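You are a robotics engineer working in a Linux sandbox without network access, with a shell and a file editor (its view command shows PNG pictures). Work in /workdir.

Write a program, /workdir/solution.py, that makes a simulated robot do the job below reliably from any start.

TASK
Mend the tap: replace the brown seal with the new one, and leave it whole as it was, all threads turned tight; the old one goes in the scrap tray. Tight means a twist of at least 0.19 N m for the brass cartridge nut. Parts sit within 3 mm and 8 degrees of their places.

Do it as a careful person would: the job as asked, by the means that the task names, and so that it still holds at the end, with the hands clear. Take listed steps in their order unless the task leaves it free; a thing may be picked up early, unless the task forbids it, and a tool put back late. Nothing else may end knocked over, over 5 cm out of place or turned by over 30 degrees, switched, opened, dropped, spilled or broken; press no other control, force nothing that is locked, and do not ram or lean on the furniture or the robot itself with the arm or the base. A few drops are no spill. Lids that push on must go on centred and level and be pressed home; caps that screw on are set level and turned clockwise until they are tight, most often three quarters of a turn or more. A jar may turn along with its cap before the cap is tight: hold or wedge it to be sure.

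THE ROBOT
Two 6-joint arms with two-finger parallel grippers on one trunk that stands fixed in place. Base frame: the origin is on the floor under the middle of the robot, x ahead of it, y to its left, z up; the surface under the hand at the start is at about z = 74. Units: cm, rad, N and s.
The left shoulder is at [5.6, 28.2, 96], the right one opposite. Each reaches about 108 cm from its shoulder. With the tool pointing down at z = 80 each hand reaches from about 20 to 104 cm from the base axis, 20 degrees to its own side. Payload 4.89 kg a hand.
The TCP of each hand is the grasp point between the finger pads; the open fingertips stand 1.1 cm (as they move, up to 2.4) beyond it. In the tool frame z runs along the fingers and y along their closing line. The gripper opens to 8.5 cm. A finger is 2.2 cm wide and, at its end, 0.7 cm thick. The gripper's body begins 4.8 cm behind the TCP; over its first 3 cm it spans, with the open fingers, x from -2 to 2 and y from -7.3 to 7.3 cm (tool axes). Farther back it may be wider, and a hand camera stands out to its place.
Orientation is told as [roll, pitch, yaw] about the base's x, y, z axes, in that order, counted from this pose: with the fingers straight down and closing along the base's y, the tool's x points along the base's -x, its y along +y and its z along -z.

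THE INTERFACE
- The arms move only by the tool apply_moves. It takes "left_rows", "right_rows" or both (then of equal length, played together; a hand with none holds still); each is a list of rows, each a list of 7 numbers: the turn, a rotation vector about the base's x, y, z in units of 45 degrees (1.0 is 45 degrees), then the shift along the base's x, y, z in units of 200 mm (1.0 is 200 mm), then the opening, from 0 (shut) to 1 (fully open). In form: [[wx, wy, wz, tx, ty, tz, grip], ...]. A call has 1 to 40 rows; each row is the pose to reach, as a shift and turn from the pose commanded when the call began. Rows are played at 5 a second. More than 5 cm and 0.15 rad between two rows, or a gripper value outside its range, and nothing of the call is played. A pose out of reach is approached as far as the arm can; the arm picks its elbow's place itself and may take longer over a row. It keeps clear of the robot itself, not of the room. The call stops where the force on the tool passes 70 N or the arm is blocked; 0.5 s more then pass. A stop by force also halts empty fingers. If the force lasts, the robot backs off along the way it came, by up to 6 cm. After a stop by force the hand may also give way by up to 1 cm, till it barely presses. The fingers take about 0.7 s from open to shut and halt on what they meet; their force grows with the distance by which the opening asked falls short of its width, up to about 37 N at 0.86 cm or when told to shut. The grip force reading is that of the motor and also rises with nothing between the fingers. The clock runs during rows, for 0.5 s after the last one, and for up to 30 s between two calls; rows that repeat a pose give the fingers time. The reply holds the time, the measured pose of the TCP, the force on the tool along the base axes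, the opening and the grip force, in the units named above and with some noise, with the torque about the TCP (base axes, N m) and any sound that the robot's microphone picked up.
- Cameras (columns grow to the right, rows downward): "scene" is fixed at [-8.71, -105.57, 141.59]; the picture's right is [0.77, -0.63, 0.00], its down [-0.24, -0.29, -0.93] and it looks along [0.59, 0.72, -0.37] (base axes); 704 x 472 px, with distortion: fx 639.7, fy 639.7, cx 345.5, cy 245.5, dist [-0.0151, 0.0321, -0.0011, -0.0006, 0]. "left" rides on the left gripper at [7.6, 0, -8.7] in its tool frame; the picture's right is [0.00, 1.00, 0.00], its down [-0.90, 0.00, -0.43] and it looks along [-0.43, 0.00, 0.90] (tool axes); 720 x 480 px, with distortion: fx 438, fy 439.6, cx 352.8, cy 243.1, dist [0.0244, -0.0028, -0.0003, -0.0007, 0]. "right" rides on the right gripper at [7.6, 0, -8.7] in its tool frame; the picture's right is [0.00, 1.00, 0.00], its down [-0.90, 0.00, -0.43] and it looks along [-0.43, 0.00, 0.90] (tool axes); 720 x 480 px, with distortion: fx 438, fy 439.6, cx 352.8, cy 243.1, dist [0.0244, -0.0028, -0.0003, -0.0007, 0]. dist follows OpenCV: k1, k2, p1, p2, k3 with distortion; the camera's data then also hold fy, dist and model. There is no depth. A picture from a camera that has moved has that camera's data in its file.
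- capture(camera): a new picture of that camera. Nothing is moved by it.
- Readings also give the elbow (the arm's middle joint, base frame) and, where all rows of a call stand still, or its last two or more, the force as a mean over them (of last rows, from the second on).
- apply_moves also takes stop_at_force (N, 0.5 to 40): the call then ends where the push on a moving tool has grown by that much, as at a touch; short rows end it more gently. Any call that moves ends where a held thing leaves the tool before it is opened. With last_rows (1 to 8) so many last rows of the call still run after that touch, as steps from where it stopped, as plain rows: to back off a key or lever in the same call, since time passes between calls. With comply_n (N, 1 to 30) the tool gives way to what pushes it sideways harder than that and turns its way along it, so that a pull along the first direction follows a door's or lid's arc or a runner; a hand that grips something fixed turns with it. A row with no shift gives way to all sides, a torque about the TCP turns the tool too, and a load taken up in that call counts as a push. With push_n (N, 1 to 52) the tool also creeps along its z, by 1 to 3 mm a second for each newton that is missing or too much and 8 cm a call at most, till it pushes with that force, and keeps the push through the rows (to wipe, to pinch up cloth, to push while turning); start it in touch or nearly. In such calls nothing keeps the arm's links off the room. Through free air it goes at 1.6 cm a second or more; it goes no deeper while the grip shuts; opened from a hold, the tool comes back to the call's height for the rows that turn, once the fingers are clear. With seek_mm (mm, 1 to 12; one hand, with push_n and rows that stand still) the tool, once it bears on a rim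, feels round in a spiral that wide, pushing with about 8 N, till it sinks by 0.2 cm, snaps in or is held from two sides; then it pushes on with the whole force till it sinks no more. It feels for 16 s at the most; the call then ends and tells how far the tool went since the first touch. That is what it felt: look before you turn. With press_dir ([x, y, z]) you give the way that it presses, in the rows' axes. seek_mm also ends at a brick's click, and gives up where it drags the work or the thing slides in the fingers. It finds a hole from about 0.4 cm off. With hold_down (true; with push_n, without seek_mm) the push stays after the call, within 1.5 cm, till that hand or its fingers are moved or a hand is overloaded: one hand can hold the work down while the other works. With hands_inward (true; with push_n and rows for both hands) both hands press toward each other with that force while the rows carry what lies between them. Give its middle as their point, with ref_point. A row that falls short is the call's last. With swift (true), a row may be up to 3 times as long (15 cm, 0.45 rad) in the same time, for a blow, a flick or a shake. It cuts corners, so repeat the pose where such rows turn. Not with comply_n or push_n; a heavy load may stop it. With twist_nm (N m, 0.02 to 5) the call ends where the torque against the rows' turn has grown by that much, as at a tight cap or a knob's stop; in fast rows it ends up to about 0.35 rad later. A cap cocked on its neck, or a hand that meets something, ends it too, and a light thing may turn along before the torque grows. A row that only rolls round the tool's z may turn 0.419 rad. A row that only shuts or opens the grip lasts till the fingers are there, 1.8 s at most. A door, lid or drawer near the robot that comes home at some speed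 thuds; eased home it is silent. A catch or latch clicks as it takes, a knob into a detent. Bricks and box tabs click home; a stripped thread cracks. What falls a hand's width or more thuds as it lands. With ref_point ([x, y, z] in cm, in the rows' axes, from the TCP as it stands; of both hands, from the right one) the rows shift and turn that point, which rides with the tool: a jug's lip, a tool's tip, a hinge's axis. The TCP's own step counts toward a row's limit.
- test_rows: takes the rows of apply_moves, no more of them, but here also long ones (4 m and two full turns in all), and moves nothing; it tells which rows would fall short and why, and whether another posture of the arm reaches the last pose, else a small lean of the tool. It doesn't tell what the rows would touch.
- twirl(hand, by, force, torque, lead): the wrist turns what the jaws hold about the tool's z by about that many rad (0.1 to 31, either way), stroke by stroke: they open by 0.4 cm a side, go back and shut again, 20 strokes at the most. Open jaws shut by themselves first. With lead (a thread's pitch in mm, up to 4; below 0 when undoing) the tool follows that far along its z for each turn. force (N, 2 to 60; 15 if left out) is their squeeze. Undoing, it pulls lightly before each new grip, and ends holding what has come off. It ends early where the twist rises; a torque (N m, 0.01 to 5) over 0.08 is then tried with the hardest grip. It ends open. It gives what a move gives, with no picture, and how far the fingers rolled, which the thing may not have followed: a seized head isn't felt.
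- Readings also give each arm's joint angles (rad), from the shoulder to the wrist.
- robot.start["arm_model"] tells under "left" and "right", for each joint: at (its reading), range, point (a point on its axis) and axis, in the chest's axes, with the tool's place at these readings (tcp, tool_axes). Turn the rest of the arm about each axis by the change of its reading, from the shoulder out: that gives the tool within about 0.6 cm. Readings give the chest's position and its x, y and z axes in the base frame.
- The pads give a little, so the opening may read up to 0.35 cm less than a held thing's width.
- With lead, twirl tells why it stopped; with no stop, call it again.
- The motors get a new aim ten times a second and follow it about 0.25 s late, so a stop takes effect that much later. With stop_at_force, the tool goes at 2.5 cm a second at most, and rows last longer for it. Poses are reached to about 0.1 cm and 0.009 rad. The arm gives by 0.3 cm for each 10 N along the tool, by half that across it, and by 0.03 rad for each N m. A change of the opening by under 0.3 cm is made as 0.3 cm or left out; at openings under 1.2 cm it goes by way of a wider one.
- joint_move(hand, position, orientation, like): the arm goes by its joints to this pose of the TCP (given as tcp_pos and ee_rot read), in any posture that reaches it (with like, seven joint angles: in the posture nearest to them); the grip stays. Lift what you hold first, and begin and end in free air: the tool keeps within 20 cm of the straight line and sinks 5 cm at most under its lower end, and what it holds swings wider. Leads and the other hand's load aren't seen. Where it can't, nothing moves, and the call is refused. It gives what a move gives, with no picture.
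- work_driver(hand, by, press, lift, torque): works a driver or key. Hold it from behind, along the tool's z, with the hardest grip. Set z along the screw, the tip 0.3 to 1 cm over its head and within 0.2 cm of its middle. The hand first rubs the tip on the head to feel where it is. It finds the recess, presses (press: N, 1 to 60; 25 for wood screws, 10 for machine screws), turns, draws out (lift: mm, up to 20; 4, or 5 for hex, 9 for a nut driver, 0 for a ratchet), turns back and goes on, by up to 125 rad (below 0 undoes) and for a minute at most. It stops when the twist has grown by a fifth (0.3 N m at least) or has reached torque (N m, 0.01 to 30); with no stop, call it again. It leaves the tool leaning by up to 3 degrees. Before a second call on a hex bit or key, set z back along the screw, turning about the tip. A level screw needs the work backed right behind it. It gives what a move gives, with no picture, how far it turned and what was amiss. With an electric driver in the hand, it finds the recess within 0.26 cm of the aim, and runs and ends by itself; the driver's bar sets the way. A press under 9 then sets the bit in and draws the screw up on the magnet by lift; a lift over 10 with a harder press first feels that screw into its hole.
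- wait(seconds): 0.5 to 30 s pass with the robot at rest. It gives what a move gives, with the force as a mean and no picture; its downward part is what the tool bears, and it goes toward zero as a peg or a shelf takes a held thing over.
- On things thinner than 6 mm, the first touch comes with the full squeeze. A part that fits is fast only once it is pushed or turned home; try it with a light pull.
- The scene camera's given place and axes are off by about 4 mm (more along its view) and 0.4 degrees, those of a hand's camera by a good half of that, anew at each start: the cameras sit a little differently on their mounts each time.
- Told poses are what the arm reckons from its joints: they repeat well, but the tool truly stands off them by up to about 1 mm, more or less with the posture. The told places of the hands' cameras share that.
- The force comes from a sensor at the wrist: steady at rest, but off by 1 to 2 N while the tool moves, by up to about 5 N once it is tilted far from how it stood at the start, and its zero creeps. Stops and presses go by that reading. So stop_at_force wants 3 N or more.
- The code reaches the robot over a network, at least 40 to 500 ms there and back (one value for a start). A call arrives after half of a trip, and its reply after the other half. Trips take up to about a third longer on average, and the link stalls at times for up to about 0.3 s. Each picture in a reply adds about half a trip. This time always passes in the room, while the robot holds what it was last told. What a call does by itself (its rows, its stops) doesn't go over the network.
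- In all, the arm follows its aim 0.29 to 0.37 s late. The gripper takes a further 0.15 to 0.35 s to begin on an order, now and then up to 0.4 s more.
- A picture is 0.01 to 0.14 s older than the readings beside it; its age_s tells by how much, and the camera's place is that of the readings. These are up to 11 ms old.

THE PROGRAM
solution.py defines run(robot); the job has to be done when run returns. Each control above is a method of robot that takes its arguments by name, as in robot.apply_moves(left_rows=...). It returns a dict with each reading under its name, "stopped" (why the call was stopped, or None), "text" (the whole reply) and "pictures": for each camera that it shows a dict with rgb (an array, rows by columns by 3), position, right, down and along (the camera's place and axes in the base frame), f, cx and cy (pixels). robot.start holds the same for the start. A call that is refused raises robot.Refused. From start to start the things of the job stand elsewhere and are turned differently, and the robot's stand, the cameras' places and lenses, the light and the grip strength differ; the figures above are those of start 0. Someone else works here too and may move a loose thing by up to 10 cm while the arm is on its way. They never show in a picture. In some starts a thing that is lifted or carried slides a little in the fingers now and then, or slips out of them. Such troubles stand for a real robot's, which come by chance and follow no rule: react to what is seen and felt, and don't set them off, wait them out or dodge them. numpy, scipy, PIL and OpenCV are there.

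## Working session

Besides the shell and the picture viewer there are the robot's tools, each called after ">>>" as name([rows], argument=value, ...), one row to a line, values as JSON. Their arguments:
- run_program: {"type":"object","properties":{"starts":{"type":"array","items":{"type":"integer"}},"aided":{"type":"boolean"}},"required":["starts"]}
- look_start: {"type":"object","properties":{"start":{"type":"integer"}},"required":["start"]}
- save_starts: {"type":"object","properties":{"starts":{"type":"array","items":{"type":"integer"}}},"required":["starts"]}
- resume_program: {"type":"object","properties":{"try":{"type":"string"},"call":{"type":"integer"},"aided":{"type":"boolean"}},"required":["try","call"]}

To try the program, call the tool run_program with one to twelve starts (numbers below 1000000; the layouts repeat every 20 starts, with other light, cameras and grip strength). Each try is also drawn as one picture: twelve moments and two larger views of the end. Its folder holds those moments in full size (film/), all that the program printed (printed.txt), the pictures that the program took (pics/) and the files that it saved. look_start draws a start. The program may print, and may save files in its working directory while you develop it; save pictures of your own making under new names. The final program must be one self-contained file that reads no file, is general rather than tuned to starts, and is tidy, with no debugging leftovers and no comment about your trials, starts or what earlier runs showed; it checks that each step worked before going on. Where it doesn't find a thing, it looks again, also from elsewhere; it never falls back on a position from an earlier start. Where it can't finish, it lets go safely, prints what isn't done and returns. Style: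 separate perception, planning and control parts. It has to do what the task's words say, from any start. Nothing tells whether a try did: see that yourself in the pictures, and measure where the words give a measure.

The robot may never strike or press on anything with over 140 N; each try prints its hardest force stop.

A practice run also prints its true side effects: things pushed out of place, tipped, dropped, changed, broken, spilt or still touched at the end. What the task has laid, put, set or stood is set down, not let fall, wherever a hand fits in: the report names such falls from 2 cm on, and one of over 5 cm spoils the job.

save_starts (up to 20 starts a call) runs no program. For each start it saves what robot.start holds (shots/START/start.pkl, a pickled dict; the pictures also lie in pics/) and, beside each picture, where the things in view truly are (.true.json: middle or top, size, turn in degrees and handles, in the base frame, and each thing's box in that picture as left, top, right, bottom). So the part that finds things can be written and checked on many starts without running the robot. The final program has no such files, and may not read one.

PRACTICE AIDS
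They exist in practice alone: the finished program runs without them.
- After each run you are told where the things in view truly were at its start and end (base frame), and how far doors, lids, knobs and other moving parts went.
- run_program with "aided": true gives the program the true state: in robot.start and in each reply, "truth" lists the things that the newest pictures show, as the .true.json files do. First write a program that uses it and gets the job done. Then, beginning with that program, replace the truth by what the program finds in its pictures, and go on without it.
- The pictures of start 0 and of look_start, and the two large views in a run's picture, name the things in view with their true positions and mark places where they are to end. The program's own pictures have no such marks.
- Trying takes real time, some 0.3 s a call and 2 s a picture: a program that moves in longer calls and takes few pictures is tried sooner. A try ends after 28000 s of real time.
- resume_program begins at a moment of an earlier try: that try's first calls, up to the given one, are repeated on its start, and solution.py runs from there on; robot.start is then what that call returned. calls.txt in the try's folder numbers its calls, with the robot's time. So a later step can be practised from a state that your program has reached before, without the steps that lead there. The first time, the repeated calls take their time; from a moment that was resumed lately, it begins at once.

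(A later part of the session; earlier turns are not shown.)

```bash
cd /workdir; cat src/b_see.py
```

```text
# ======================================================================================
# Perception
# ======================================================================================

def ramp(values, zero, one):
    return np.clip((values - zero) / (one - zero), 0, 1)


class View:
    """A hand camera's picture, as one map for each kind of surface.

    Colours are taken relative to the wooden top, which cancels brightness and colour cast.
    Chrome that faces up mirrors the ceiling and so counts as grey. `hidden` holds the corner
    points of the solids that are known to be in the way; the pixels they cover are ignored.
    """

    def __init__(self, picture, hidden):
        self.camera = picture
        rgb = cv2.GaussianBlur(picture["rgb"].astype(np.float32), (0, 0), 1.0)
        red, green, blue = np.log(rgb + 4).transpose(2, 0, 1)
        warmth, tint, shade = red - blue, green - (red + blue) / 2, (red + green + blue) / 3
        wood = np.abs(tint - np.median(tint[tint > np.percentile(tint, 40)])) < 0.08
        wood &= np.abs(warmth - np.percentile(warmth[wood], 70, method="nearest")) < 0.15
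        warmth, tint, shade = (values - np.median(values[wood]) for values in (warmth, tint, shade))
        grey = ramp(warmth, -0.06, -0.38) * ramp(warmth, -0.85, -0.62)
        self.maps = {
            "light": 0.6 * shade,
            "grey": grey,
            "chrome": grey * ramp(shade, -1.4, -0.8),
            "white": grey * ramp(shade, -0.8, -0.3),
            "black": grey * ramp(shade, -0.1, -0.55),
            "blue": ramp(warmth, -0.55, -0.8),
            "red": ramp(tint, -0.12, -0.27),
            "brass": ramp(warmth, 0.08, 0.3) * ramp(tint, 0.03, 0.12),
            "brown": ramp(warmth, 0.03, 0.16) * ramp(tint, -0.25, -0.13) * ramp(tint, 0.12, 0.05),
        }
        self.free = np.ones(grey.shape, np.uint8)
        for solid in hidden:
            self.hide(solid)

    def hide(self, solid):
        corners = np.stack(self.project(solid), -1)
        cv2.fillConvexPoly(self.free, cv2.convexHull(corners.astype(np.int32)), 0)

    def project(self, points):
        camera = self.camera
        rays = points - np.array(camera["position"])
        depth = np.maximum(rays @ np.array(camera["along"]), 0.1)
        x, y = (np.clip(rays @ np.array(camera[axis]) / depth, -2, 2) for axis in ("right", "down"))
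        k1, k2, p1, p2, k3 = camera.get("dist", [0] * 5)
        r2 = np.minimum(x * x + y * y, 1.5)
        gain = 1 + r2 * (k1 + r2 * (k2 + r2 * k3))
        column = camera["f"] * (x * gain + 2 * p1 * x * y + p2 * (r2 + 2 * x * x)) + camera["cx"]
        row = camera.get("fy", camera["f"]) * (y * gain + 2 * p2 * x * y + p1 * (r2 + 2 * y * y)) + camera["cy"]
        return column.astype(np.float32), row.astype(np.float32)

    def share(self, surface, points, poses):
        """For each pose (x, y, z, heading): how much of `points` shows the surface; NaN if too few are seen."""
        cos, sin = np.cos(poses[:, 3:]), np.sin(poses[:, 3:])
        x, y, z = points.T
        placed = np.stack([x * cos - y * sin, x * sin + y * cos, z + 0 * cos], -1) + poses[:, None, :3]
        pixels = self.project(placed)
        seen = cv2.remap(self.free, *pixels, cv2.INTER_NEAREST)
        values = cv2.remap(self.maps[surface], *pixels, cv2.INTER_LINEAR) * seen
        return np.where(seen.mean(1) > 0.55, values.sum(1) / np.maximum(seen.sum(1), 1), np.nan)

    def contrast(self, cue, poses):
        """For each pose, from -1 to 1: how well the picture bears the cue out."""
        batches = np.array_split(poses, 1 + len(poses) // 10000)
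        scores = [self.share(cue.surface, cue.inside, batch) - self.share(cue.surface, cue.outside, batch)
                  for batch in batches]
        return np.nan_to_num(np.concatenate(scores))


class Survey(list):
    """Views from several sides, taken as one. A cue then fits only at its true height."""

    def contrast(self, cue, poses):
        return np.mean([view.contrast(cue, poses) for view in self], 0)


@dataclass(frozen=True)
class Cue:
    """Points of a thing (x along its heading, z above its underside) that do and don't show a surface."""
    surface: str
    inside: np.ndarray
    outside: np.ndarray


def circles(radii, height, gap=0.0):
    """Points on level circles, less a gap on either side of the heading."""
    angles = gap + (np.arange(24) + 0.5) / 24 * 2 * (np.pi - gap)
    return np.array([(*radius * toward(angle), height) for radius in radii for angle in angles])


def round_cue(surface, height, inside, outside, gap=0.0):
    return Cue(surface, circles(inside, height, gap), circles(outside, height, gap))


def arm_cue(height, start, end, half_width, aside=0.0, droop=0.0):
    """The upper face of a chrome arm."""
    along, sides = np.linspace(start, end, 12), np.array([[-1], [1]])
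    faces = (grid(along, aside + (sides * (half_width + np.array(steps))).ravel(), [height])
             for steps in ((-0.3, -0.12), (0.12, 0.3)))
    return Cue("grey", *(points - np.outer(points[:, 0], [0, 0, droop]) for points in faces))


def barrel_cues(surface, radius, length):
    """A cylinder that lies on its side, across the heading."""
    top = [(radius * np.sin(angle), y, radius * (1 + np.cos(angle)))
           for angle, y in grid(np.linspace(-0.7, 0.7, 7), np.linspace(-1, 1, 5) * (length / 2 - 0.35))]
    ends = grid(np.linspace(-0.7, 0.7, 7) * radius, np.array([-1, 1]) * (length / 2 + 1.1), [radius])
    return (Cue(surface, circles((0.3, 0.9), 2 * radius), circles((radius + 1.5,), radius)),
            Cue(surface, np.array(top), ends))


def box_cue(surface, height, length, width):
    steps = np.linspace(-0.9, 0.9, 9)
    rim = np.vstack([grid(steps, [-1, 1]), grid([-1, 1], steps)])
    return Cue(surface, *(np.array([(*point * (np.array([length, width]) / 2 + margin), height)
                                    for point in rim for margin in margins])
                          for margins in ((-0.7, -0.25), (0.25, 0.7))))


# A pattern is a tuple of cues. Its first cue looks the same at any heading and picks the candidates.
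PLATE = (round_cue("blue", 0.0, (4.0, 4.8), (9.5, 10.5)),)
TRAY = (round_cue("red", 1.5, (4.0, 5.0), (11.0, 12.0)), box_cue("red", 1.8, 17.0, 12.0))
REST = (round_cue("brown", 0.7, (1.2, 3.1), (6.2, 6.8)), box_cue("brown", 0.5, 9.0, 7.0))
LEVER_TOP = (round_cue("grey", 2.55, (1.7, 1.88), (2.12, 2.3), gap=0.65), arm_cue(2.5, 4.8, 8.4, 0.93),
             Cue("red", grid([3.7, 3.9, 4.1], [-0.3], [2.55]), grid([3.7, 3.9, 4.1], [0.4], [2.55])))
DOME_TOP = (round_cue("chrome", 3.6, (1.6, 1.85, 2.1), (0.8, 1.15, 3.1)),
            round_cue("chrome", 3.6, (1.6, 1.85, 2.1), (0.3, 0.8)))
NUT_TOP = (round_cue("brass", 3.0, (1.6, 1.9, 2.15), (2.6, 2.9, 3.2)),
           round_cue("light", 2.9, (1.6, 1.9, 2.15), (0.3, 0.7)))
WHITE_RING = (round_cue("white", 0.4, (2.3, 2.5), (1.85, 2.95)),)
SPOUT_ARM = arm_cue(3.35, 4.5, 10.5, 1.2)
SPOUT_TOP = (round_cue("grey", 3.4, (2.27, 2.45), (1.95, 2.77), gap=0.5), SPOUT_ARM)
BLACK_RING = (round_cue("black", 0.35, (2.3, 2.5), (1.85, 2.95)),)
BROWN_RING = (round_cue("brown", 0.35, (2.32, 2.52), (1.85, 3.0)),)

LEVER_BOTTOM = (round_cue("grey", 2.55, (1.7, 1.88), (2.3, 2.5), gap=0.9), arm_cue(0.7, 4.8, 8.4, 0.93))
DOME_BOTTOM = (round_cue("grey", 3.6, (1.85, 2.2, 2.55), (3.0, 3.2)),
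               Cue("grey", circles((2.2, 2.55), 3.6), circles((0.4, 0.9), 0.0)))
NUT_BOTTOM = (round_cue("brass", 3.0, (2.1, 2.3), (2.6, 2.9, 3.2)),
              Cue("brass", circles((2.1, 2.3), 3.0), circles((0.4, 0.9), 0.2)))
SPOUT_BOTTOM = (SPOUT_TOP[0], arm_cue(1.45, 4.5, 8.5, 1.2))
LEVER_SIDE = {aside: (*barrel_cues("grey", 2.2, 2.55), arm_cue(3.2, 3.5, 8.4, 0.4, aside, 0.14))
              for aside in (-0.9, 0.9)}
SPOUT_SIDE = {aside: (*barrel_cues("grey", 2.6, 3.5), arm_cue(3.9, 4.0, 9.0, 0.7, aside, 0.11))
              for aside in (-1.0, 1.0)}
DOME_SIDE = barrel_cues("chrome", 2.8, 3.6)
NUT_SIDE = barrel_cues("brass", 2.45, 3.0)


@dataclass(frozen=True)
class Sighting:
    xy: np.ndarray
    level: float
    heading: float
    score: float
    fallen: object = None   # for a part that is not upright: the form in which it lies


def peak(view, cues, poses):
    """The middle of the poses that fit best."""
    scores = np.mean([view.contrast(cue, poses) for cue in cues], 0)
    weights = np.maximum(scores - scores.max() + 0.02, 0)
    return poses[0] + weights @ (poses - poses[0]) / weights.sum()


def best_heading(view, cues, xy, level):
    poses = grid(xy[:1], xy[1:], [level], np.linspace(-np.pi, np.pi, 180, endpoint=False))
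    coarse = poses[np.mean([view.contrast(cue, poses) for cue in cues], 0).argmax()]
    return peak(view, cues, coarse + grid([0], [0], [0], np.linspace(-0.1, 0.1, 41)))


def sighting_at(view, cues, pose):
    return Sighting(pose[:2], pose[2], wrap(pose[3]), min(view.contrast(cue, pose[None])[0] for cue in cues))


def detect(view, pattern, level, centre, reach):
    """The best match of a thing that stands at `level` within `reach` of `centre`."""
    size = np.abs(pattern[0].outside[:, :2]).max()
    steps = np.arange(-reach, reach, size / 12)
    poses = grid(centre[0] + steps, centre[1] + steps, [level], [0.0])
    scores = view.contrast(pattern[0], poses)
    matches = []
    for _ in range(4):
        pose = poses[scores.argmax()]
        scores[distance(poses[:, :2], pose[:2]) < size] = -1
        for span in (size / 4, size / 10, size / 25):
            shifts = np.linspace(-span, span, 11)
            pose = best_heading(view, pattern, pose[:2], level)
            pose = peak(view, pattern[:2], pose + grid(shifts, shifts, [0], np.array([-0.1, 0, 0.1]) * span))
        matches.append(sighting_at(view, pattern, pose))
    return max(matches, key=lambda match: match.score)
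```

```bash
cd /workdir; cat src/c_plan.py
```

```text
# ======================================================================================
# Planning
# ======================================================================================

@dataclass(frozen=True)
class Grip:
    """Where the fingers take a thing."""
    width: float
    height: float           # of the TCP above the thing's underside, with the hand upright
    reach: float = 0.0      # from the thing's axis, along its arm
    aside: float = 0.0      # from the thing's axis, to the left of its arm
    close_to: float = 0.0   # the opening to ask for; rubber is only squashed so far

    @property
    def opening(self):
        return min(self.width + 2.0, OPEN)


@dataclass(frozen=True, eq=False)
class Thing:
    name: str
    pattern: tuple
    radius: float
    height: float
    grips: tuple = ()       # the first is the one for fitting it
    seat: float = TABLE     # height of its underside on the tap
    slot: tuple = (0, 0)    # where it is best laid down, from the tap
    arm: float = 0.0        # length of its arm, from its axis
    roll: float = 0.0       # how far it has rolled over, about its heading

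    def upturned(self, pattern, grip):
        return replace(self, roll=np.pi, pattern=pattern, grips=(grip,))

    def on_its_side(self, pattern, grip):
        return replace(self, roll=np.pi / 2, pattern=pattern, grips=(grip,), height=2 * self.radius)


LEVER = Thing("lever", LEVER_TOP, 2.2, 2.55, (Grip(4.4, 2.6), Grip(2.0, 3.0, 4.5)), TABLE + 13.45, (-24, -3), 8.8)
DOME = Thing("dome", DOME_TOP, 2.8, 3.6, (Grip(5.6, 3.0),), TABLE + 9.55, (-28, 19))
NUT = Thing("nut", NUT_TOP, 2.45, 3.0, (Grip(4.9, 3.05),), TABLE + 9.5, (-24, 8))
BEARING = Thing("bearing ring", WHITE_RING, 2.6, 0.7, (Grip(5.2, 2.17),), TABLE + 8.8, (-13, -1))
SPOUT = Thing("spout", SPOUT_TOP, 2.6, 3.5, (Grip(2.6, 3.2, 5.0), Grip(2.6, 3.2, 9.0)), TABLE + 5.3, (-12, 10), 11.8)
OLD_SEAL = Thing("old seal", BROWN_RING, 2.65, 0.7, (Grip(5.3, 2.15, close_to=3.2),), TABLE + 4.6, (-20, 23))
NEW_SEAL = replace(OLD_SEAL, name="new seal", pattern=BLACK_RING, slot=(-18, -14))
SCRAP_TRAY = Thing("scrap tray", TRAY, 6.0, 2.4)
SEAL_REST = Thing("seal rest", REST, 3.5, 1.4)
STACK = (LEVER, DOME, NUT, BEARING, SPOUT)

# Where a thing may hang on the column short of its seat.
PERCHES = {DOME: NUT.seat + NUT.height, BEARING: THREAD_TOP, SPOUT: THREAD_TOP, OLD_SEAL: THREAD_TOP, NEW_SEAL: THREAD_TOP}

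# The forms in which a part may lie after a fall.
FALLEN = {
    LEVER: (LEVER.upturned(LEVER_BOTTOM, Grip(2.0, 2.5, 4.0)),
            *(LEVER.on_its_side(pattern, Grip(0.7, 2.9, 4.0, aside)) for aside, pattern in LEVER_SIDE.items())),
    DOME: (DOME.upturned(DOME_BOTTOM, DOME.grips[0]), DOME.on_its_side(DOME_SIDE, Grip(5.6, 3.8))),
    NUT: (NUT.upturned(NUT_BOTTOM, NUT.grips[0]), NUT.on_its_side(NUT_SIDE, Grip(4.9, 3.5))),
    SPOUT: (SPOUT.upturned(SPOUT_BOTTOM, Grip(2.6, 2.5, 5.0)),
            *(SPOUT.on_its_side(pattern, Grip(1.4, 3.0, 5.0, aside)) for aside, pattern in SPOUT_SIDE.items())),
}

BOXES = {SCRAP_TRAY: (17.0, 12.0, TRAY_FLOOR), SEAL_REST: (9.0, 7.0, RAIL_TOP)}
PLATE_SIZE = np.array([11.0, 14.0])
FRONT, BACK = -42.0, 7.0    # from the tap along x: the bench's front edge, and where leaflets may stand
SAFE = TAP_TOP + 5.0    # at this height of the TCP, the hand and its load pass over everything
HIGH = TAP_TOP + 19.0
MEETING = np.array([50.0, 0.0, TAP_TOP + 22])   # where a part passes from hand to hand
LOOK_GAP = 7.0      # a face this far below the TCP lies in the middle of the hand's picture
MARGIN = 0.8        # the least gap between the hand and what it is not to touch
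SCAN = 22.0         # half the side of the square that one look from high up covers
REACH = 85.0        # from the shoulder's upright axis, with the hand pointing down
LEAN = 0.9          # the pitch at which the fingers reach a seal past the column
ON_COLUMN, AT_THE_TIPS = (0.6, 0, 0.7), (-0.33, 0, 1.5)     # where a seal sits between leaning fingers
WRIST_RANGE = 2.7   # the yaw that the wrist allows to either side of the arm's own heading


def recognise(view, thing, levels, centre, reach):
    """The best match of a thing, upright or fallen, at any of the levels. A barrel's cues are the least telling."""
    matches = [replace(detect(view, (form or thing).pattern, level, centre, reach), fallen=form)
               for form in (None, *FALLEN.get(thing, ())) for level in levels]
    return max(matches, key=lambda match: match.score - 0.2 * np.sin((match.fallen or thing).roll))


def hand_points(opening):
    """Points on the outside of the fingers, the gripper's body and the camera, in the tool frame."""
    body = [(*4.4 * toward(angle), z) for angle in np.arange(8) * np.pi / 4 for z in (-7.8, -12, -17)]
    return np.vstack([*finger_points(opening), grid([-2, 2], [-3, 0, 3], [-4.8]), body,
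                      grid([5.5, 10.0], [-2.5, 0, 2.5], [-7, -11])])


@dataclass(frozen=True)
class Hold:
    """How a thing sits in a hand: the hand's yaw from the thing's heading, and its pitch."""
    grip: Grip
    turn: float = np.pi
    pitch: float = 0.0

    def hand_pose(self, xy, level, heading):
        """The TCP and the angles for the thing at this place. A leaning pad bears with its lower corner."""
        angles = np.array([heading + self.turn, self.pitch, 0.0])
        tip = finger_points(self.grip.close_to or self.grip.width)[0][0, 2]
        point = [*xy + self.grip.reach * toward(heading) + self.grip.aside * toward(heading + np.pi / 2),
                 level + self.grip.height - tip + 0.3 * abs(np.sin(self.pitch))]
        return point - tool_axes(*angles) @ [-0.8 * np.sign(self.pitch), 0, tip], angles


def leaning_pose(xy, level, yaw, in_hand, pitch=LEAN):
    """The TCP and the angles for a level seal at xy, with its middle at `in_hand` in the tool frame."""
    angles = (yaw, pitch, 0)
    return np.array([*xy, level + OLD_SEAL.height / 2]) - tool_axes(*angles) @ in_hand, angles


def cylinder(x, y, radius, *heights):
    return np.array([(*(x, y) + radius * toward(angle), z) for angle in np.arange(8) * np.pi / 4 for z in heights])


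def posts_of(thing, place):
    """A thing as upright cylinders (x, y, radius, bottom, top)."""
    heights = (place.level, place.level + thing.height)
    if thing in BOXES:
        length, width, _ = BOXES[thing]
        along, across = toward(place.heading), toward(place.heading + np.pi / 2)
        spots = grid(np.linspace(-1, 1, 9) * (length / 2 - 0.6), np.linspace(-1, 1, 7) * (width / 2 - 0.6))
        if thing is SCRAP_TRAY:
            spots = spots[(np.abs(spots) > 0.9 * spots.max(0)).any(1)]
        return [(*place.xy + a * along + b * across, 0.8, *heights) for a, b in spots]
    arm = [(*place.xy + step * toward(place.heading), 1.4, *heights) for step in np.arange(3.0, thing.arm - 0.5, 1.0)]
    return [(*place.xy, thing.radius, *heights), *arm]


class Bench:
    """What is known of the bench: the tap's axis, its parts' headings, and where things were last seen."""

    def __init__(self, tap):
        self.tap = tap
        self.headings = {}
        self.places = {}
        self.handled = set()    # the things that may have left their seats
        self.misses = []        # the grips and yaws that have failed since a thing was last picked up

    def seat_of(self, part):
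        return Sighting(self.tap, part.seat, self.headings.get(part, np.pi), 1.0)

    def lies_in(self, box, xy, margin):
        if box not in self.places:
            return False
        place, (length, width, _) = self.places[box], BOXES[box]
        offset = np.abs([(xy - place.xy) @ toward(place.heading + turn) for turn in (0, np.pi / 2)])
        return bool(np.all(offset < np.array([length, width]) / 2 - margin))

    def level(self, xy):
        """The height of the surface that bears a thing at xy."""
        for box, margin in ((SCRAP_TRAY, 0.5), (SEAL_REST, 2.0)):
            if self.lies_in(box, xy, margin):
                return BOXES[box][2]
        return PLATE_TOP if np.all(np.abs(xy - self.tap) < PLATE_SIZE / 2) else TABLE

    def levels_on_tap(self, thing):
        """The heights at which a thing may be on the column, from the top down."""
        return [PERCHES[thing], thing.seat] if thing in self.handled and thing in PERCHES else [thing.seat]

    def posts(self, but):
        """The tap's column and the known things as upright cylinders (x, y, radius, bottom, top)."""
        things = [posts_of(thing, place) for thing, place in self.places.items() if thing not in but]
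        return np.vstack([[(*self.tap, 2.8, PLATE_TOP, TAP_TOP)], *things])

    def solids(self, thing):
        """Corner points of what may hide a thing, or be mistaken for it."""
        harmless = [*BOXES, thing] if thing in STACK else [*BOXES, OLD_SEAL, NEW_SEAL]
        return [cylinder(*post) for post in self.posts(harmless)]

    def surroundings(self, depth):
        """Corner points of tiles that cover the floor before the bench, and all from `depth` behind the tap."""
        corners = grid([FRONT - 40, FRONT - 20, depth, depth + 20], np.arange(-80, 80, 20), [0])
        return [np.array([*self.tap, TABLE]) + corner + grid([0, 20], [0, 20], [0]) for corner in corners]

    def gap(self, points, but):
        """The least distance from the points to anything but the given thing."""
        posts = self.posts([but])
        beside = distance(points[:, None, :2], posts[:, :2]) - posts[:, 2]
        return np.maximum(beside, points[:, None, 2] - posts[:, 4]).min()

    def hand_gap(self, tcp, angles, opening, but):
        return self.gap(tcp + hand_points(opening) @ tool_axes(*angles).T, but)


def bearing(shoulder, point):
    return np.arctan2(*(point[:2] - shoulder)[::-1])


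def in_reach(shoulder, xy):
    """Whether an arm can work at xy; close to the other shoulder, the arms would meet."""
    return distance(xy, shoulder) < REACH and distance(xy, shoulder * (1, -1)) > 27


def wrist_allows(shoulder, point, yaw):
    return abs(wrap(yaw - bearing(shoulder, point))) < WRIST_RANGE


def plan_look(bench, shoulder, thing, place):
    """The TCP and the angles for a close look at a thing: as low as LOOK_GAP where there is room."""
    best = place.heading + np.pi if thing.arm else 0.0
    lowest = place.level + thing.height + (20.0 if thing is SCRAP_TRAY else LOOK_GAP)
    for z in (lowest, max(lowest, TAP_TOP + 4)):
        for turn in (0, 0.8, -0.8, 1.6, -1.6):
            tcp, yaw = np.array([*place.xy, z]), best + turn
            if wrist_allows(shoulder, tcp, yaw) and bench.hand_gap(tcp, (yaw, 0, 0), OPEN, thing) > MARGIN:
                return tcp, (yaw, 0, 0)
    return np.array([*place.xy, TAP_TOP + 10]), (0, 0, 0)


def plan_survey(shoulder, xy):
    """Three poses from which the camera looks at a spot at a slant, each from another side."""
    yaws = bearing(shoulder, xy) + np.array([-1.9, 0, 1.9])
    return [(np.array([*xy - 4.5 * toward(yaw), SAFE]), (yaw, 0, 0)) for yaw in yaws]


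def fitting_hold(bench, shoulder, part, place):
    """The hold in which a part goes on the tap, if it can be had where the part lies."""
    hold = Hold(part.grips[0])
    if place.fallen or place.level != TABLE or not in_reach(shoulder, place.xy):
        return None
    if plan_look(bench, shoulder, part, place)[0][2] > TABLE + part.height + LOOK_GAP + 0.1:
        return None
    for heading in [place.heading] if part.arm else np.pi + np.linspace(0, np.pi / 2, 4):
        tcp, angles = hold.hand_pose(place.xy, place.level, heading)
        if not wrist_allows(shoulder, tcp, angles[0]) or bench.hand_gap(tcp, angles, hold.grip.opening, part) < MARGIN:
            return None
    return hold


def any_hold(bench, shoulder, thing, place):
    """The hold that keeps the hand clearest of other things and has failed the least."""
    def merit(hold):
        tcp, angles = hold.hand_pose(place.xy, place.level, place.heading)
        if not wrist_allows(shoulder, tcp, angles[0]):
            return -np.inf
        gap = min(bench.hand_gap(tcp, angles, hold.grip.opening, thing), 1.5)
        misses = sum(grip == hold.grip and abs(np.sin(yaw - angles[0])) < 0.45 for grip, yaw in bench.misses)
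        return gap - misses - abs(hold.pitch) - 0.3 * thing.grips.index(hold.grip) - 0.05 * abs(wrap(angles[0]))

    turns = (np.pi, 0.0) if thing.arm else (np.pi / 2, -np.pi / 2) if 0 < thing.roll < np.pi else np.arange(24) * np.pi / 12
    pitches = (0.0,) if thing.roll else (0.0, 0.5, -0.5)
    return max((Hold(grip, turn, pitch) for grip in thing.grips for turn in turns for pitch in pitches), key=merit)


def plan_handover(part, form, hold, side):
    """How a fallen part passes to the other hand, which is to hold it upright; `side` is 1 from the left hand.

    Each hand leans by half of the part's roll, on a diagonal that keeps both wrists from lining up.
    The giver holds the part by its arm; where there is none, the two pairs of fingers cross.
    Gives the giver's pose, the taker's pose and the taker's hold.
    """
    def presenting(thing, how, angles):
        tcp, upright = how.hand_pose(np.zeros(2), -thing.height / 2, 0.0)
        return MEETING + tool_axes(*angles) @ tool_axes(*upright).T @ tcp, angles

    yaw, lean = side * np.pi / 4, form.roll / 2
    taken = Hold(Grip(2 * part.radius, min(part.height, 3.0)), hold.turn if part.arm else np.pi)
    giving = (yaw, 0, -side * lean) if part.arm else (-yaw, -lean, 0)
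    return presenting(form, hold, giving), presenting(part, taken, (yaw, 0, side * lean)), taken


def free_slot(bench, shoulder, part, hold):
    """A place in front of the tap, as near to the part's own slot as there is room."""
    def merit(place):
        posts = np.array(posts_of(part, place))
        room = bench.gap(np.c_[posts[:, :2], np.full(len(posts), TABLE)], part) - part.radius
        tcp, angles = hold.hand_pose(place.xy, TABLE, place.heading)
        gap = bench.hand_gap(tcp, angles, hold.grip.opening, part)
        return 10 * min(room, 3.5) + 20 * min(gap, 1.5) - distance(place.xy, bench.tap + part.slot)

    heading = bench.headings[part] if part.arm else -hold.turn + (np.pi / 2 if hold.pitch > 0 else 0)
    spots = np.vstack([part.slot, grid(np.arange(-30, -11, 3), np.arange(-20, 24, 3))])
    return max((Sighting(bench.tap + spot, TABLE, heading, 1.0) for spot in spots), key=merit)


def plan_search(bench, thing):
    """Where to look down from: where the thing was last seen, round the tap, all over the bench, and last behind.

    Each look is a spot, the hand's yaw, the middle of the square to scan, and how far behind the tap to scan it.
    """
    around = [(-14, 0, 0), (-30, -2, 1), (-5, 0, 0), (-12, 24, 0), (-32, 20, 1), (2, 20, 0),
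              (0, -18, 0), (-14, -26, 0), (-32, -16, -1), (-32, 12, -1)]
    looks = [(*bench.places[thing].xy - bench.tap - (5, 0), 0, BACK)] if thing in bench.places else []
    looks += [(*look, BACK) for look in around] + [(3, y, 0, BACK + 14) for y in (8, -8, 26, -26)]
    for x, y, quarters, depth in looks:
        yaw = quarters * np.pi / 2
        middle = np.clip((x, y) + 6 * toward(yaw), (FRONT + SCAN, SCAN - 46), (BACK + 12 - SCAN, 46 - SCAN))
        yield bench.tap + (x, y), yaw, bench.tap + middle, depth
```

```bash
cd /workdir; sed -n 1,400p src/d_ctl.py
```

```text
# ======================================================================================
# Control
# ======================================================================================

class Setback(Exception):
    """A step went wrong in a way that another try can put right."""


class Missing(Setback):
    """A search of the whole bench did not find a thing."""


class Failure(Exception):
    """A step can't be done, and the job ends there."""


class Lapse(Failure):
    """A step can't be done, but the others can."""


def row_shares(rows, settle):
    """For each row of a call, the share of the way that it has come; the last `settle` rows stand still."""
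    count = int(np.clip(np.ceil(rows), 1, 40 - settle))
    return np.minimum(np.arange(1, count + settle + 1) / count, 1)[:, None]


class Arm:
    """One arm with its gripper and camera.

    Each move lands a little off the pose commanded, and the next is counted from the commanded pose.
    So that pose is kept track of (`aim`, `aim_axes`) beside the measured one (`tcp`, `axes`).
    """

    def __init__(self, robot, side):
        self.robot, self.side = robot, side
        start = robot.start
        self.shoulder = np.array(start["chest position"][:2]) + start["arm_model"][side]["point"][0][:2]
        self.waiting = np.array([40.0, np.sign(self.shoulder[1]) * 55, HIGH + 3])
        self.outward = np.sign(self.shoulder[1]) * np.pi / 2    # the heading to the arm's own side
        self.angles = np.array(start[side + "_ee_rot"][::-1], float)
        self.opening = OPEN
        self.load = None            # the grip in which it holds something
        self.bias = np.zeros(2)     # the camera's error in a close look, along the tool's x and y
        self._read(start)
        self.aim, self.aim_axes = self.tcp, self.axes

    def _read(self, reply):
        side = self.side
        self.tcp, self.force, self.torque = (np.array(reply[f"{side}_{name}"]) for name in ("tcp_pos", "force", "torque"))
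        self.axes = tool_axes(*reply[side + "_ee_rot"][::-1])
        self.width, self.squeeze = reply[side + "_grip_width"], reply[side + "_grip_force"]
        self.stopped = reply.get("stopped") or ""
        self.heard = " ".join(line for line in reply.get("text", "").splitlines() if "heard" in line)

    def _play(self, turns, shifts, **options):
        rows = [[*turn / (np.pi / 4), *shift / 20, self.opening / OPEN] for turn, shift in zip(turns, shifts)]
        self._read(self.robot.apply_moves(**{self.side + "_rows": np.array(rows).tolist()}, **options))
        aim, aim_axes = self.aim + shifts[-1], Rotation.from_rotvec(turns[-1]).as_matrix() @ self.aim_axes
        fell_short = self.stopped or distance(self.tcp, aim) > 2.5 or np.abs(self.axes - aim_axes).max() > 0.1
        self.aim, self.aim_axes = (self.tcp, self.axes) if fell_short else (aim, aim_axes)
        if self.load and not self.holds(self.load):
            self.let_go()
            raise Setback("it slipped out of the fingers")

    def holds(self, grip):
        return self.squeeze > 1.2 if grip.close_to else abs(self.width - grip.width) < 0.25

    def shift(self, by, step=3.0, settle=1, **options):
        shares = row_shares(np.linalg.norm(by) / step, settle)
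        self._play(shares * np.zeros(3), shares * np.array(by, float), **options)

    def rise(self, by, **options):
        self.shift([0, 0, by], **options)

    def _glide(self, tcp, angles, step):
        turn = angles - self.angles
        slack = Rotation.from_matrix(self.aim_axes @ tool_axes(*self.angles).T).as_rotvec()
        rows = max(distance(tcp, self.aim) / step, (np.abs(turn).sum() + np.linalg.norm(slack)) / 0.125)
        shares = row_shares(rows, 1)
        path = self.angles + shares * turn
        rotations = Rotation.from_rotvec((1 - shares) * slack).as_matrix() @ [tool_axes(*point) for point in path]
        try:
            self._play(Rotation.from_matrix(rotations @ self.aim_axes.T).as_rotvec(), shares * (tcp - self.aim))
        finally:
            self.angles = path[np.abs(rotations - self.aim_axes).sum((1, 2)).argmin()]

    def move(self, tcp, angles=None, step=3.0, within=0.3):
        """Goes straight to a pose through free air."""
        tcp, angles = np.array(tcp, float), np.array(self.angles if angles is None else angles, float)
        while np.abs(angles - self.angles).sum() > 2.8:
            share = 2.4 / np.abs(angles - self.angles).sum()
            self.move(self.aim + share * (tcp - self.aim), self.angles + share * (angles - self.angles), step, 3.0)
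        for _ in range(3):
            self._glide(tcp, angles, step)
            if self.stopped and "left the tool" not in self.stopped:
                raise Setback(f"the {self.side} arm was stopped on its way")
            if distance(self.tcp, tcp) < within and np.abs(self.angles - angles).max() < 0.02:
                self.aim = self.aim + 0.2 * (self.tcp - self.aim)
                return
            self.aim = self.tcp
        raise Setback(f"the {self.side} arm can't get there")

    def lift_clear(self, step=3.0):
        self.move([*self.aim[:2], SAFE], step=step)

    def travel(self, tcp, angles, opening=None, within=0.3):
        """Goes up, over and down to a pose."""
        tcp, angles = np.array(tcp, float), np.array(angles, float)
        ahead = bearing(self.shoulder, tcp)
        angles[0] = ahead + np.clip(wrap(angles[0] - ahead), -WRIST_RANGE, WRIST_RANGE)
        if distance(tcp[:2], self.aim[:2]) > 1.5 or np.abs(angles - self.angles).max() > 0.2:
            if self.aim[2] < SAFE - 0.5:
                self.lift_clear()
            self.opening = opening or self.opening
            if tcp[2] < SAFE - 0.5:
                self.move([*tcp[:2], SAFE], angles)
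        self.opening = opening or self.opening
        self.move(tcp, angles, 3.0 if tcp[2] > SAFE - 0.5 else 2.0, within)

    def touch_down(self, z, force=5.0, step=0.4):
        """Goes down to z, or till it touches; tells whether it touched."""
        self.rise(z - self.aim[2], step=step, stop_at_force=force)
        return bool(self.stopped)

    def roll(self, angle, step=0.41, **options):
        """Turns the upright hand about its own axis; gives the yaw it went through."""
        shares = row_shares(abs(angle) / step, 1)
        before = self.angles[0]
        try:
            self._play(-shares * angle * self.aim_axes[:, 2], shares * np.zeros(3), **options)
        finally:
            middle = before + angle / 2
            self.angles[0] = middle + wrap(np.arctan2(-self.aim_axes[1, 0], -self.aim_axes[0, 0]) - middle)
        return self.angles[0] - before

    def swing(self, centre, angle):
        """Carries the hand round an upright axis."""
        turns, radius = row_shares(abs(angle) / 0.04, 1) * [0, 0, angle], self.aim - [*centre, 0]
        self.angles[0] += angle
        self._play(turns, Rotation.from_rotvec(turns).apply(radius) - radius)

    def set_fingers(self, opening):
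        self.load, self.opening = None, opening
        self.shift([0, 0, 0], settle=2)

    def let_go(self):
        self.set_fingers(self.load.opening)

    def try_to_take(self, grip):
        """Shuts the fingers; opens them again unless they meet what the grip expects."""
        for _ in range(2 if grip.close_to else 1):
            self.set_fingers(grip.close_to)
        if self.holds(grip):
            self.load = grip
        else:
            self.set_fingers(grip.opening)
        return self.load is not None

    def take(self, grip):
        if not self.try_to_take(grip):
            raise Setback("the fingers did not find it")

    def look(self, hidden=()):
        picture = self.robot.capture(camera=self.side)["pictures"][self.side]
        fingers = [self.tcp + finger @ self.axes.T for finger in finger_points(self.width)]
        return View({**picture, "position": picture["position"] - self.axes[:, :2] @ self.bias}, [*hidden, *fingers])

    def back_out(self):
        back = -8 * self.aim_axes[:, 2]
        self.move(self.aim + back, step=1.5)
        self.move(self.aim + back, (0, 0, 0))
        self.retreat()

    def retreat(self):
        if distance(self.tcp, self.waiting) > 3:
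            self.move([*self.aim[:2], max(self.aim[2], HIGH - 5)])
            self.travel(self.waiting, (0, 0, 0), OPEN, within=3)


TRIES = 8
LIKELY, SURE = 0.38, 0.5        # the least scores of a match, to follow it up and to rely on it
SLIDE = 1.2                     # how far a part may have slid in the fingers and still count as seated
STROKE = (-1.95, 2.65)          # the yaws between which the hand turns the nut
THREAD, LEAD = 8 * np.pi, 0.15 / (2 * np.pi)
TIGHT = 0.38                    # N m, twice what is asked
PECKS = [0.22 * ring * toward(angle + ring) for ring in (1, 2) for angle in np.arange(5) * 2 * np.pi / 5]


class Mender:
    """The steps of the job."""

    def __init__(self, robot):
        self.right, self.left = Arm(robot, "right"), Arm(robot, "left")
        self.bench = None

    def other(self, arm):
        return self.left if arm is self.right else self.right

    def use(self, arm):
        self.other(arm).retreat()
        return arm

    def arm_for(self, xy):
        return self.use(self.right if in_reach(self.right.shoulder, xy) else self.left)

    def persist(self, name, step):
        """Runs a step, again after each setback."""
        for _ in range(TRIES):
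            try:
                return step()
            except Setback as setback:
                print(f"Trying again to {name}: {setback}.")
                self.free_hands()
        raise Failure("too many setbacks")

    # ---------------------------------------------------------------- looking

    def find_tap(self):
        """Finds the tap's axis and its lever's heading. Two opposite looks cancel the camera's error."""
        arm = self.use(self.right)
        for spot in np.array([(55, -3), (50, -30), (45, 20), (35, -10), (70, -10)]):
            arm.travel([*spot, HIGH], (0, 0, 0), OPEN)
            overview = arm.look()
            plate = detect(overview, PLATE, PLATE_TOP, spot + (8, 0), 35)
            if plate.score < 0.25:
                continue
            arm.travel([*plate.xy, HIGH - 5], (0, 0, 0))
            lever = detect(arm.look(), LEVER.pattern, LEVER.seat, plate.xy, 6)
            if lever.score > 0.3:
                break
        else:
            raise Failure("the tap is nowhere to be seen")
        looks = []
        for yaw in (-np.pi / 2, np.pi / 2):
            arm.travel([*lever.xy, TAP_TOP + LOOK_GAP], (yaw, 0, 0))
            looks.append(detect(arm.look(), LEVER.pattern, LEVER.seat, lever.xy, 2))
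        if min(look.score for look in looks) < 0.3 or distance(looks[0].xy, looks[1].xy) > 1.8:
            raise Setback("the looks at the lever disagree")
        self.bench = bench = Bench((looks[0].xy + looks[1].xy) / 2)
        arm.bias = arm.axes[:2, :2].T @ (looks[1].xy - bench.tap)
        bench.headings[LEVER] = looks[0].heading + wrap(looks[1].heading - looks[0].heading) / 2
        for box in BOXES:
            sighting = detect(overview, box.pattern, TABLE, bench.tap, 42)
            if sighting.score > 0.35:
                bench.places[box] = sighting

    def see_on_tap(self, part, level):
        """Looks at the lever or the spout on the tap, from straight over its arm; None if it is not there."""
        arm, tap = self.use(self.right), self.bench.tap
        heading = self.bench.headings.get(part, self.bench.headings[LEVER])
        for _ in range(5):
            arm.travel([*tap, TAP_TOP + LOOK_GAP], (heading + np.pi, 0, 0), OPEN)
            view = arm.look()
            if part is LEVER:
                seen = detect(view, part.pattern, level, tap, 2)
            else:
                seen = sighting_at(view, [SPOUT_ARM], best_heading(view, [SPOUT_ARM], tap, level))
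            if seen.score > SURE and abs(wrap(seen.heading - heading)) < 0.1:
                return seen
            heading = seen.heading if seen.score > 0.3 else heading - 1.25
        return None

    def see_spout(self):
        """Looks at the spout on its seat; the first look tells how it is to stand in the end."""
        spout = self.see_on_tap(SPOUT, SPOUT.seat)
        if spout is None:
            raise Setback("the spout can't be made out")
        self.bench.headings.setdefault(SPOUT, spout.heading)
        self.bench.places[SPOUT] = spout
        return spout

    def look_closely(self, thing, place):
        """Follows a thing till a close look agrees with the one before it."""
        bench = self.bench
        for _ in range(5):
            arm = self.arm_for(place.xy)
            arm.travel(*plan_look(bench, arm.shoulder, thing, place), OPEN)
            level = TABLE if thing in BOXES else bench.level(place.xy)
            latest = detect(arm.look(bench.solids(thing)), thing.pattern, level, place.xy, 11)
            if latest.score < SURE:
                return None
            agrees = distance(latest.xy, place.xy) < 0.7 and (not thing.arm or abs(wrap(latest.heading - place.heading)) < 0.2)
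            place = bench.places[thing] = latest
            if agrees:
                return place
        return None

    def make_out(self, part, place):
        """Tells from three sides in which form a part lies."""
        arm, views = self.arm_for(place.xy), Survey()
        for pose in plan_survey(arm.shoulder, place.xy):
            arm.travel(*pose, OPEN)
            views.append(arm.look(self.bench.solids(part)))
        return recognise(views, part, np.linspace(TABLE, PLATE_TOP, 3), place.xy, 4)

    def follow_up(self, thing, guess):
        """Checks a match from high up; None if it was false. A picture on a leaflet fails in a survey."""
        behind = guess.xy[0] > self.bench.tap[0] + BACK and thing not in BOXES
        if thing in FALLEN or behind:
            place = self.make_out(thing, guess)
            if place.score < LIKELY and behind:
                return None
            if place.score > LIKELY and thing in FALLEN and (place.fallen or place.level != TABLE):
                return place
        return self.look_closely(thing, guess)

    def find(self, thing):
        """Where a thing lies on the bench."""
        bench, decoys = self.bench, []
        if thing in bench.places and (place := self.look_closely(thing, bench.places[thing])):
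            return place
        for spot, yaw, middle, depth in plan_search(bench, thing):
            arm = self.arm_for(spot)
            arm.travel([*spot, HIGH - 4], (yaw, 0, 0), OPEN)
            view = arm.look(bench.solids(thing) + decoys + ([] if thing in BOXES else bench.surroundings(depth)))
            for _ in range(3):
                guess = recognise(view, thing, [TABLE + (0 if thing in BOXES else 0.5)], middle, SCAN)
                if guess.score < LIKELY:
                    break
                with suppress(Setback):
                    if place := self.follow_up(thing, guess):
                        return place
                decoys.append(cylinder(*guess.xy, thing.radius, TABLE, TABLE + thing.height))
                view.hide(decoys[-1])
        bench.places.pop(thing, None)
        raise Missing(f"the {thing.name} is nowhere to be seen")

    # ---------------------------------------------------------------- handling

    def reach_for(self, arm, hold, place):
        """Brings the open fingers round a thing."""
        tcp, angles = hold.hand_pose(place.xy, place.level, place.heading)
        arm.travel(tcp + [0, 0, 4.5], angles, hold.grip.opening)
        arm.touch_down(tcp[2], 6.0, 0.5)

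    def lay_down(self, arm, hold, place):
        tcp, angles = hold.hand_pose(place.xy, place.level, place.heading)
        arm.travel(tcp + [0, 0, 5.0], angles)
        arm.touch_down(tcp[2] - 1.0, 4.0, 0.3)
        arm.let_go()
        arm.rise(6.0)

    def park(self, arm, part, hold):
        self.bench.places.pop(part, None)
        slot = free_slot(self.bench, arm.shoulder, part, hold)
        self.lay_down(arm, hold, slot)
        self.bench.places[part] = slot

    def pick_anyhow(self, thing, place):
        arm = self.arm_for(place.xy)
        self.bench.places.pop(thing, None)
        hold = any_hold(self.bench, arm.shoulder, place.fallen or thing, place)
        self.reach_for(arm, hold, place)
        self.bench.misses.append((hold.grip, arm.angles[0]))
        arm.take(hold.grip)
        self.bench.misses.clear()
        return arm, hold

    def hand_over(self, giver, part, form, hold):
        """Passes a fallen part to the other hand, which takes it from its upper side."""
        taker = self.other(giver)
        giving, (tcp, angles), taken = plan_handover(part, form, hold, np.sign(giver.shoulder[1]))
        giver.travel(giving[0], (giving[1][0], 0, 0))
        try:
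            giver.move(*giving)
            taker.travel(tcp - 12 * tool_axes(*angles)[:, 2], angles, taken.grip.opening)
            taker.move(tcp, step=1.5)
            taker.take(taken.grip)
        except Setback:
            taker.back_out()
            if giver.load:
                self.lay_down(giver, hold, free_slot(self.bench, giver.shoulder, part, hold))
            raise
        giver.let_go()
        giver.back_out()
        return taker, taken

    def tidy(self, part, place):
        """Moves a part from where it has come to lie to a free slot, turning it over if it has fallen."""
        arm, hold = self.pick_anyhow(part, place)
        if place.fallen:
            arm, hold = self.hand_over(arm, part, place.fallen, hold)
        self.park(arm, part, hold)
        if place.fallen and self.make_out(part, self.bench.places[part]).fallen:
            del self.bench.places[part]
            raise Setback("it still lies the wrong way up")

    def lower(self, arm, seat, patience=25):
        """Lowers a held part over the column till the TCP is at `seat`, feeling its way past rims."""
        unloaded, centre, pecks = arm.force, arm.aim[:2], iter(PECKS)
        for _ in range(patience):
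            arm.touch_down(seat - 0.7, 4.0)
            if arm.tcp[2] < seat + 0.3:
                return True
            arm.rise(-0.2, settle=2)
            push = arm.force - unloaded
            if push[2] > 2.5 and arm.tcp[2] < seat + SLIDE:
                return True
            if np.linalg.norm(push[:2]) > 1.5:
                arm.shift([*push[:2] * 0.025, 0.1])
```

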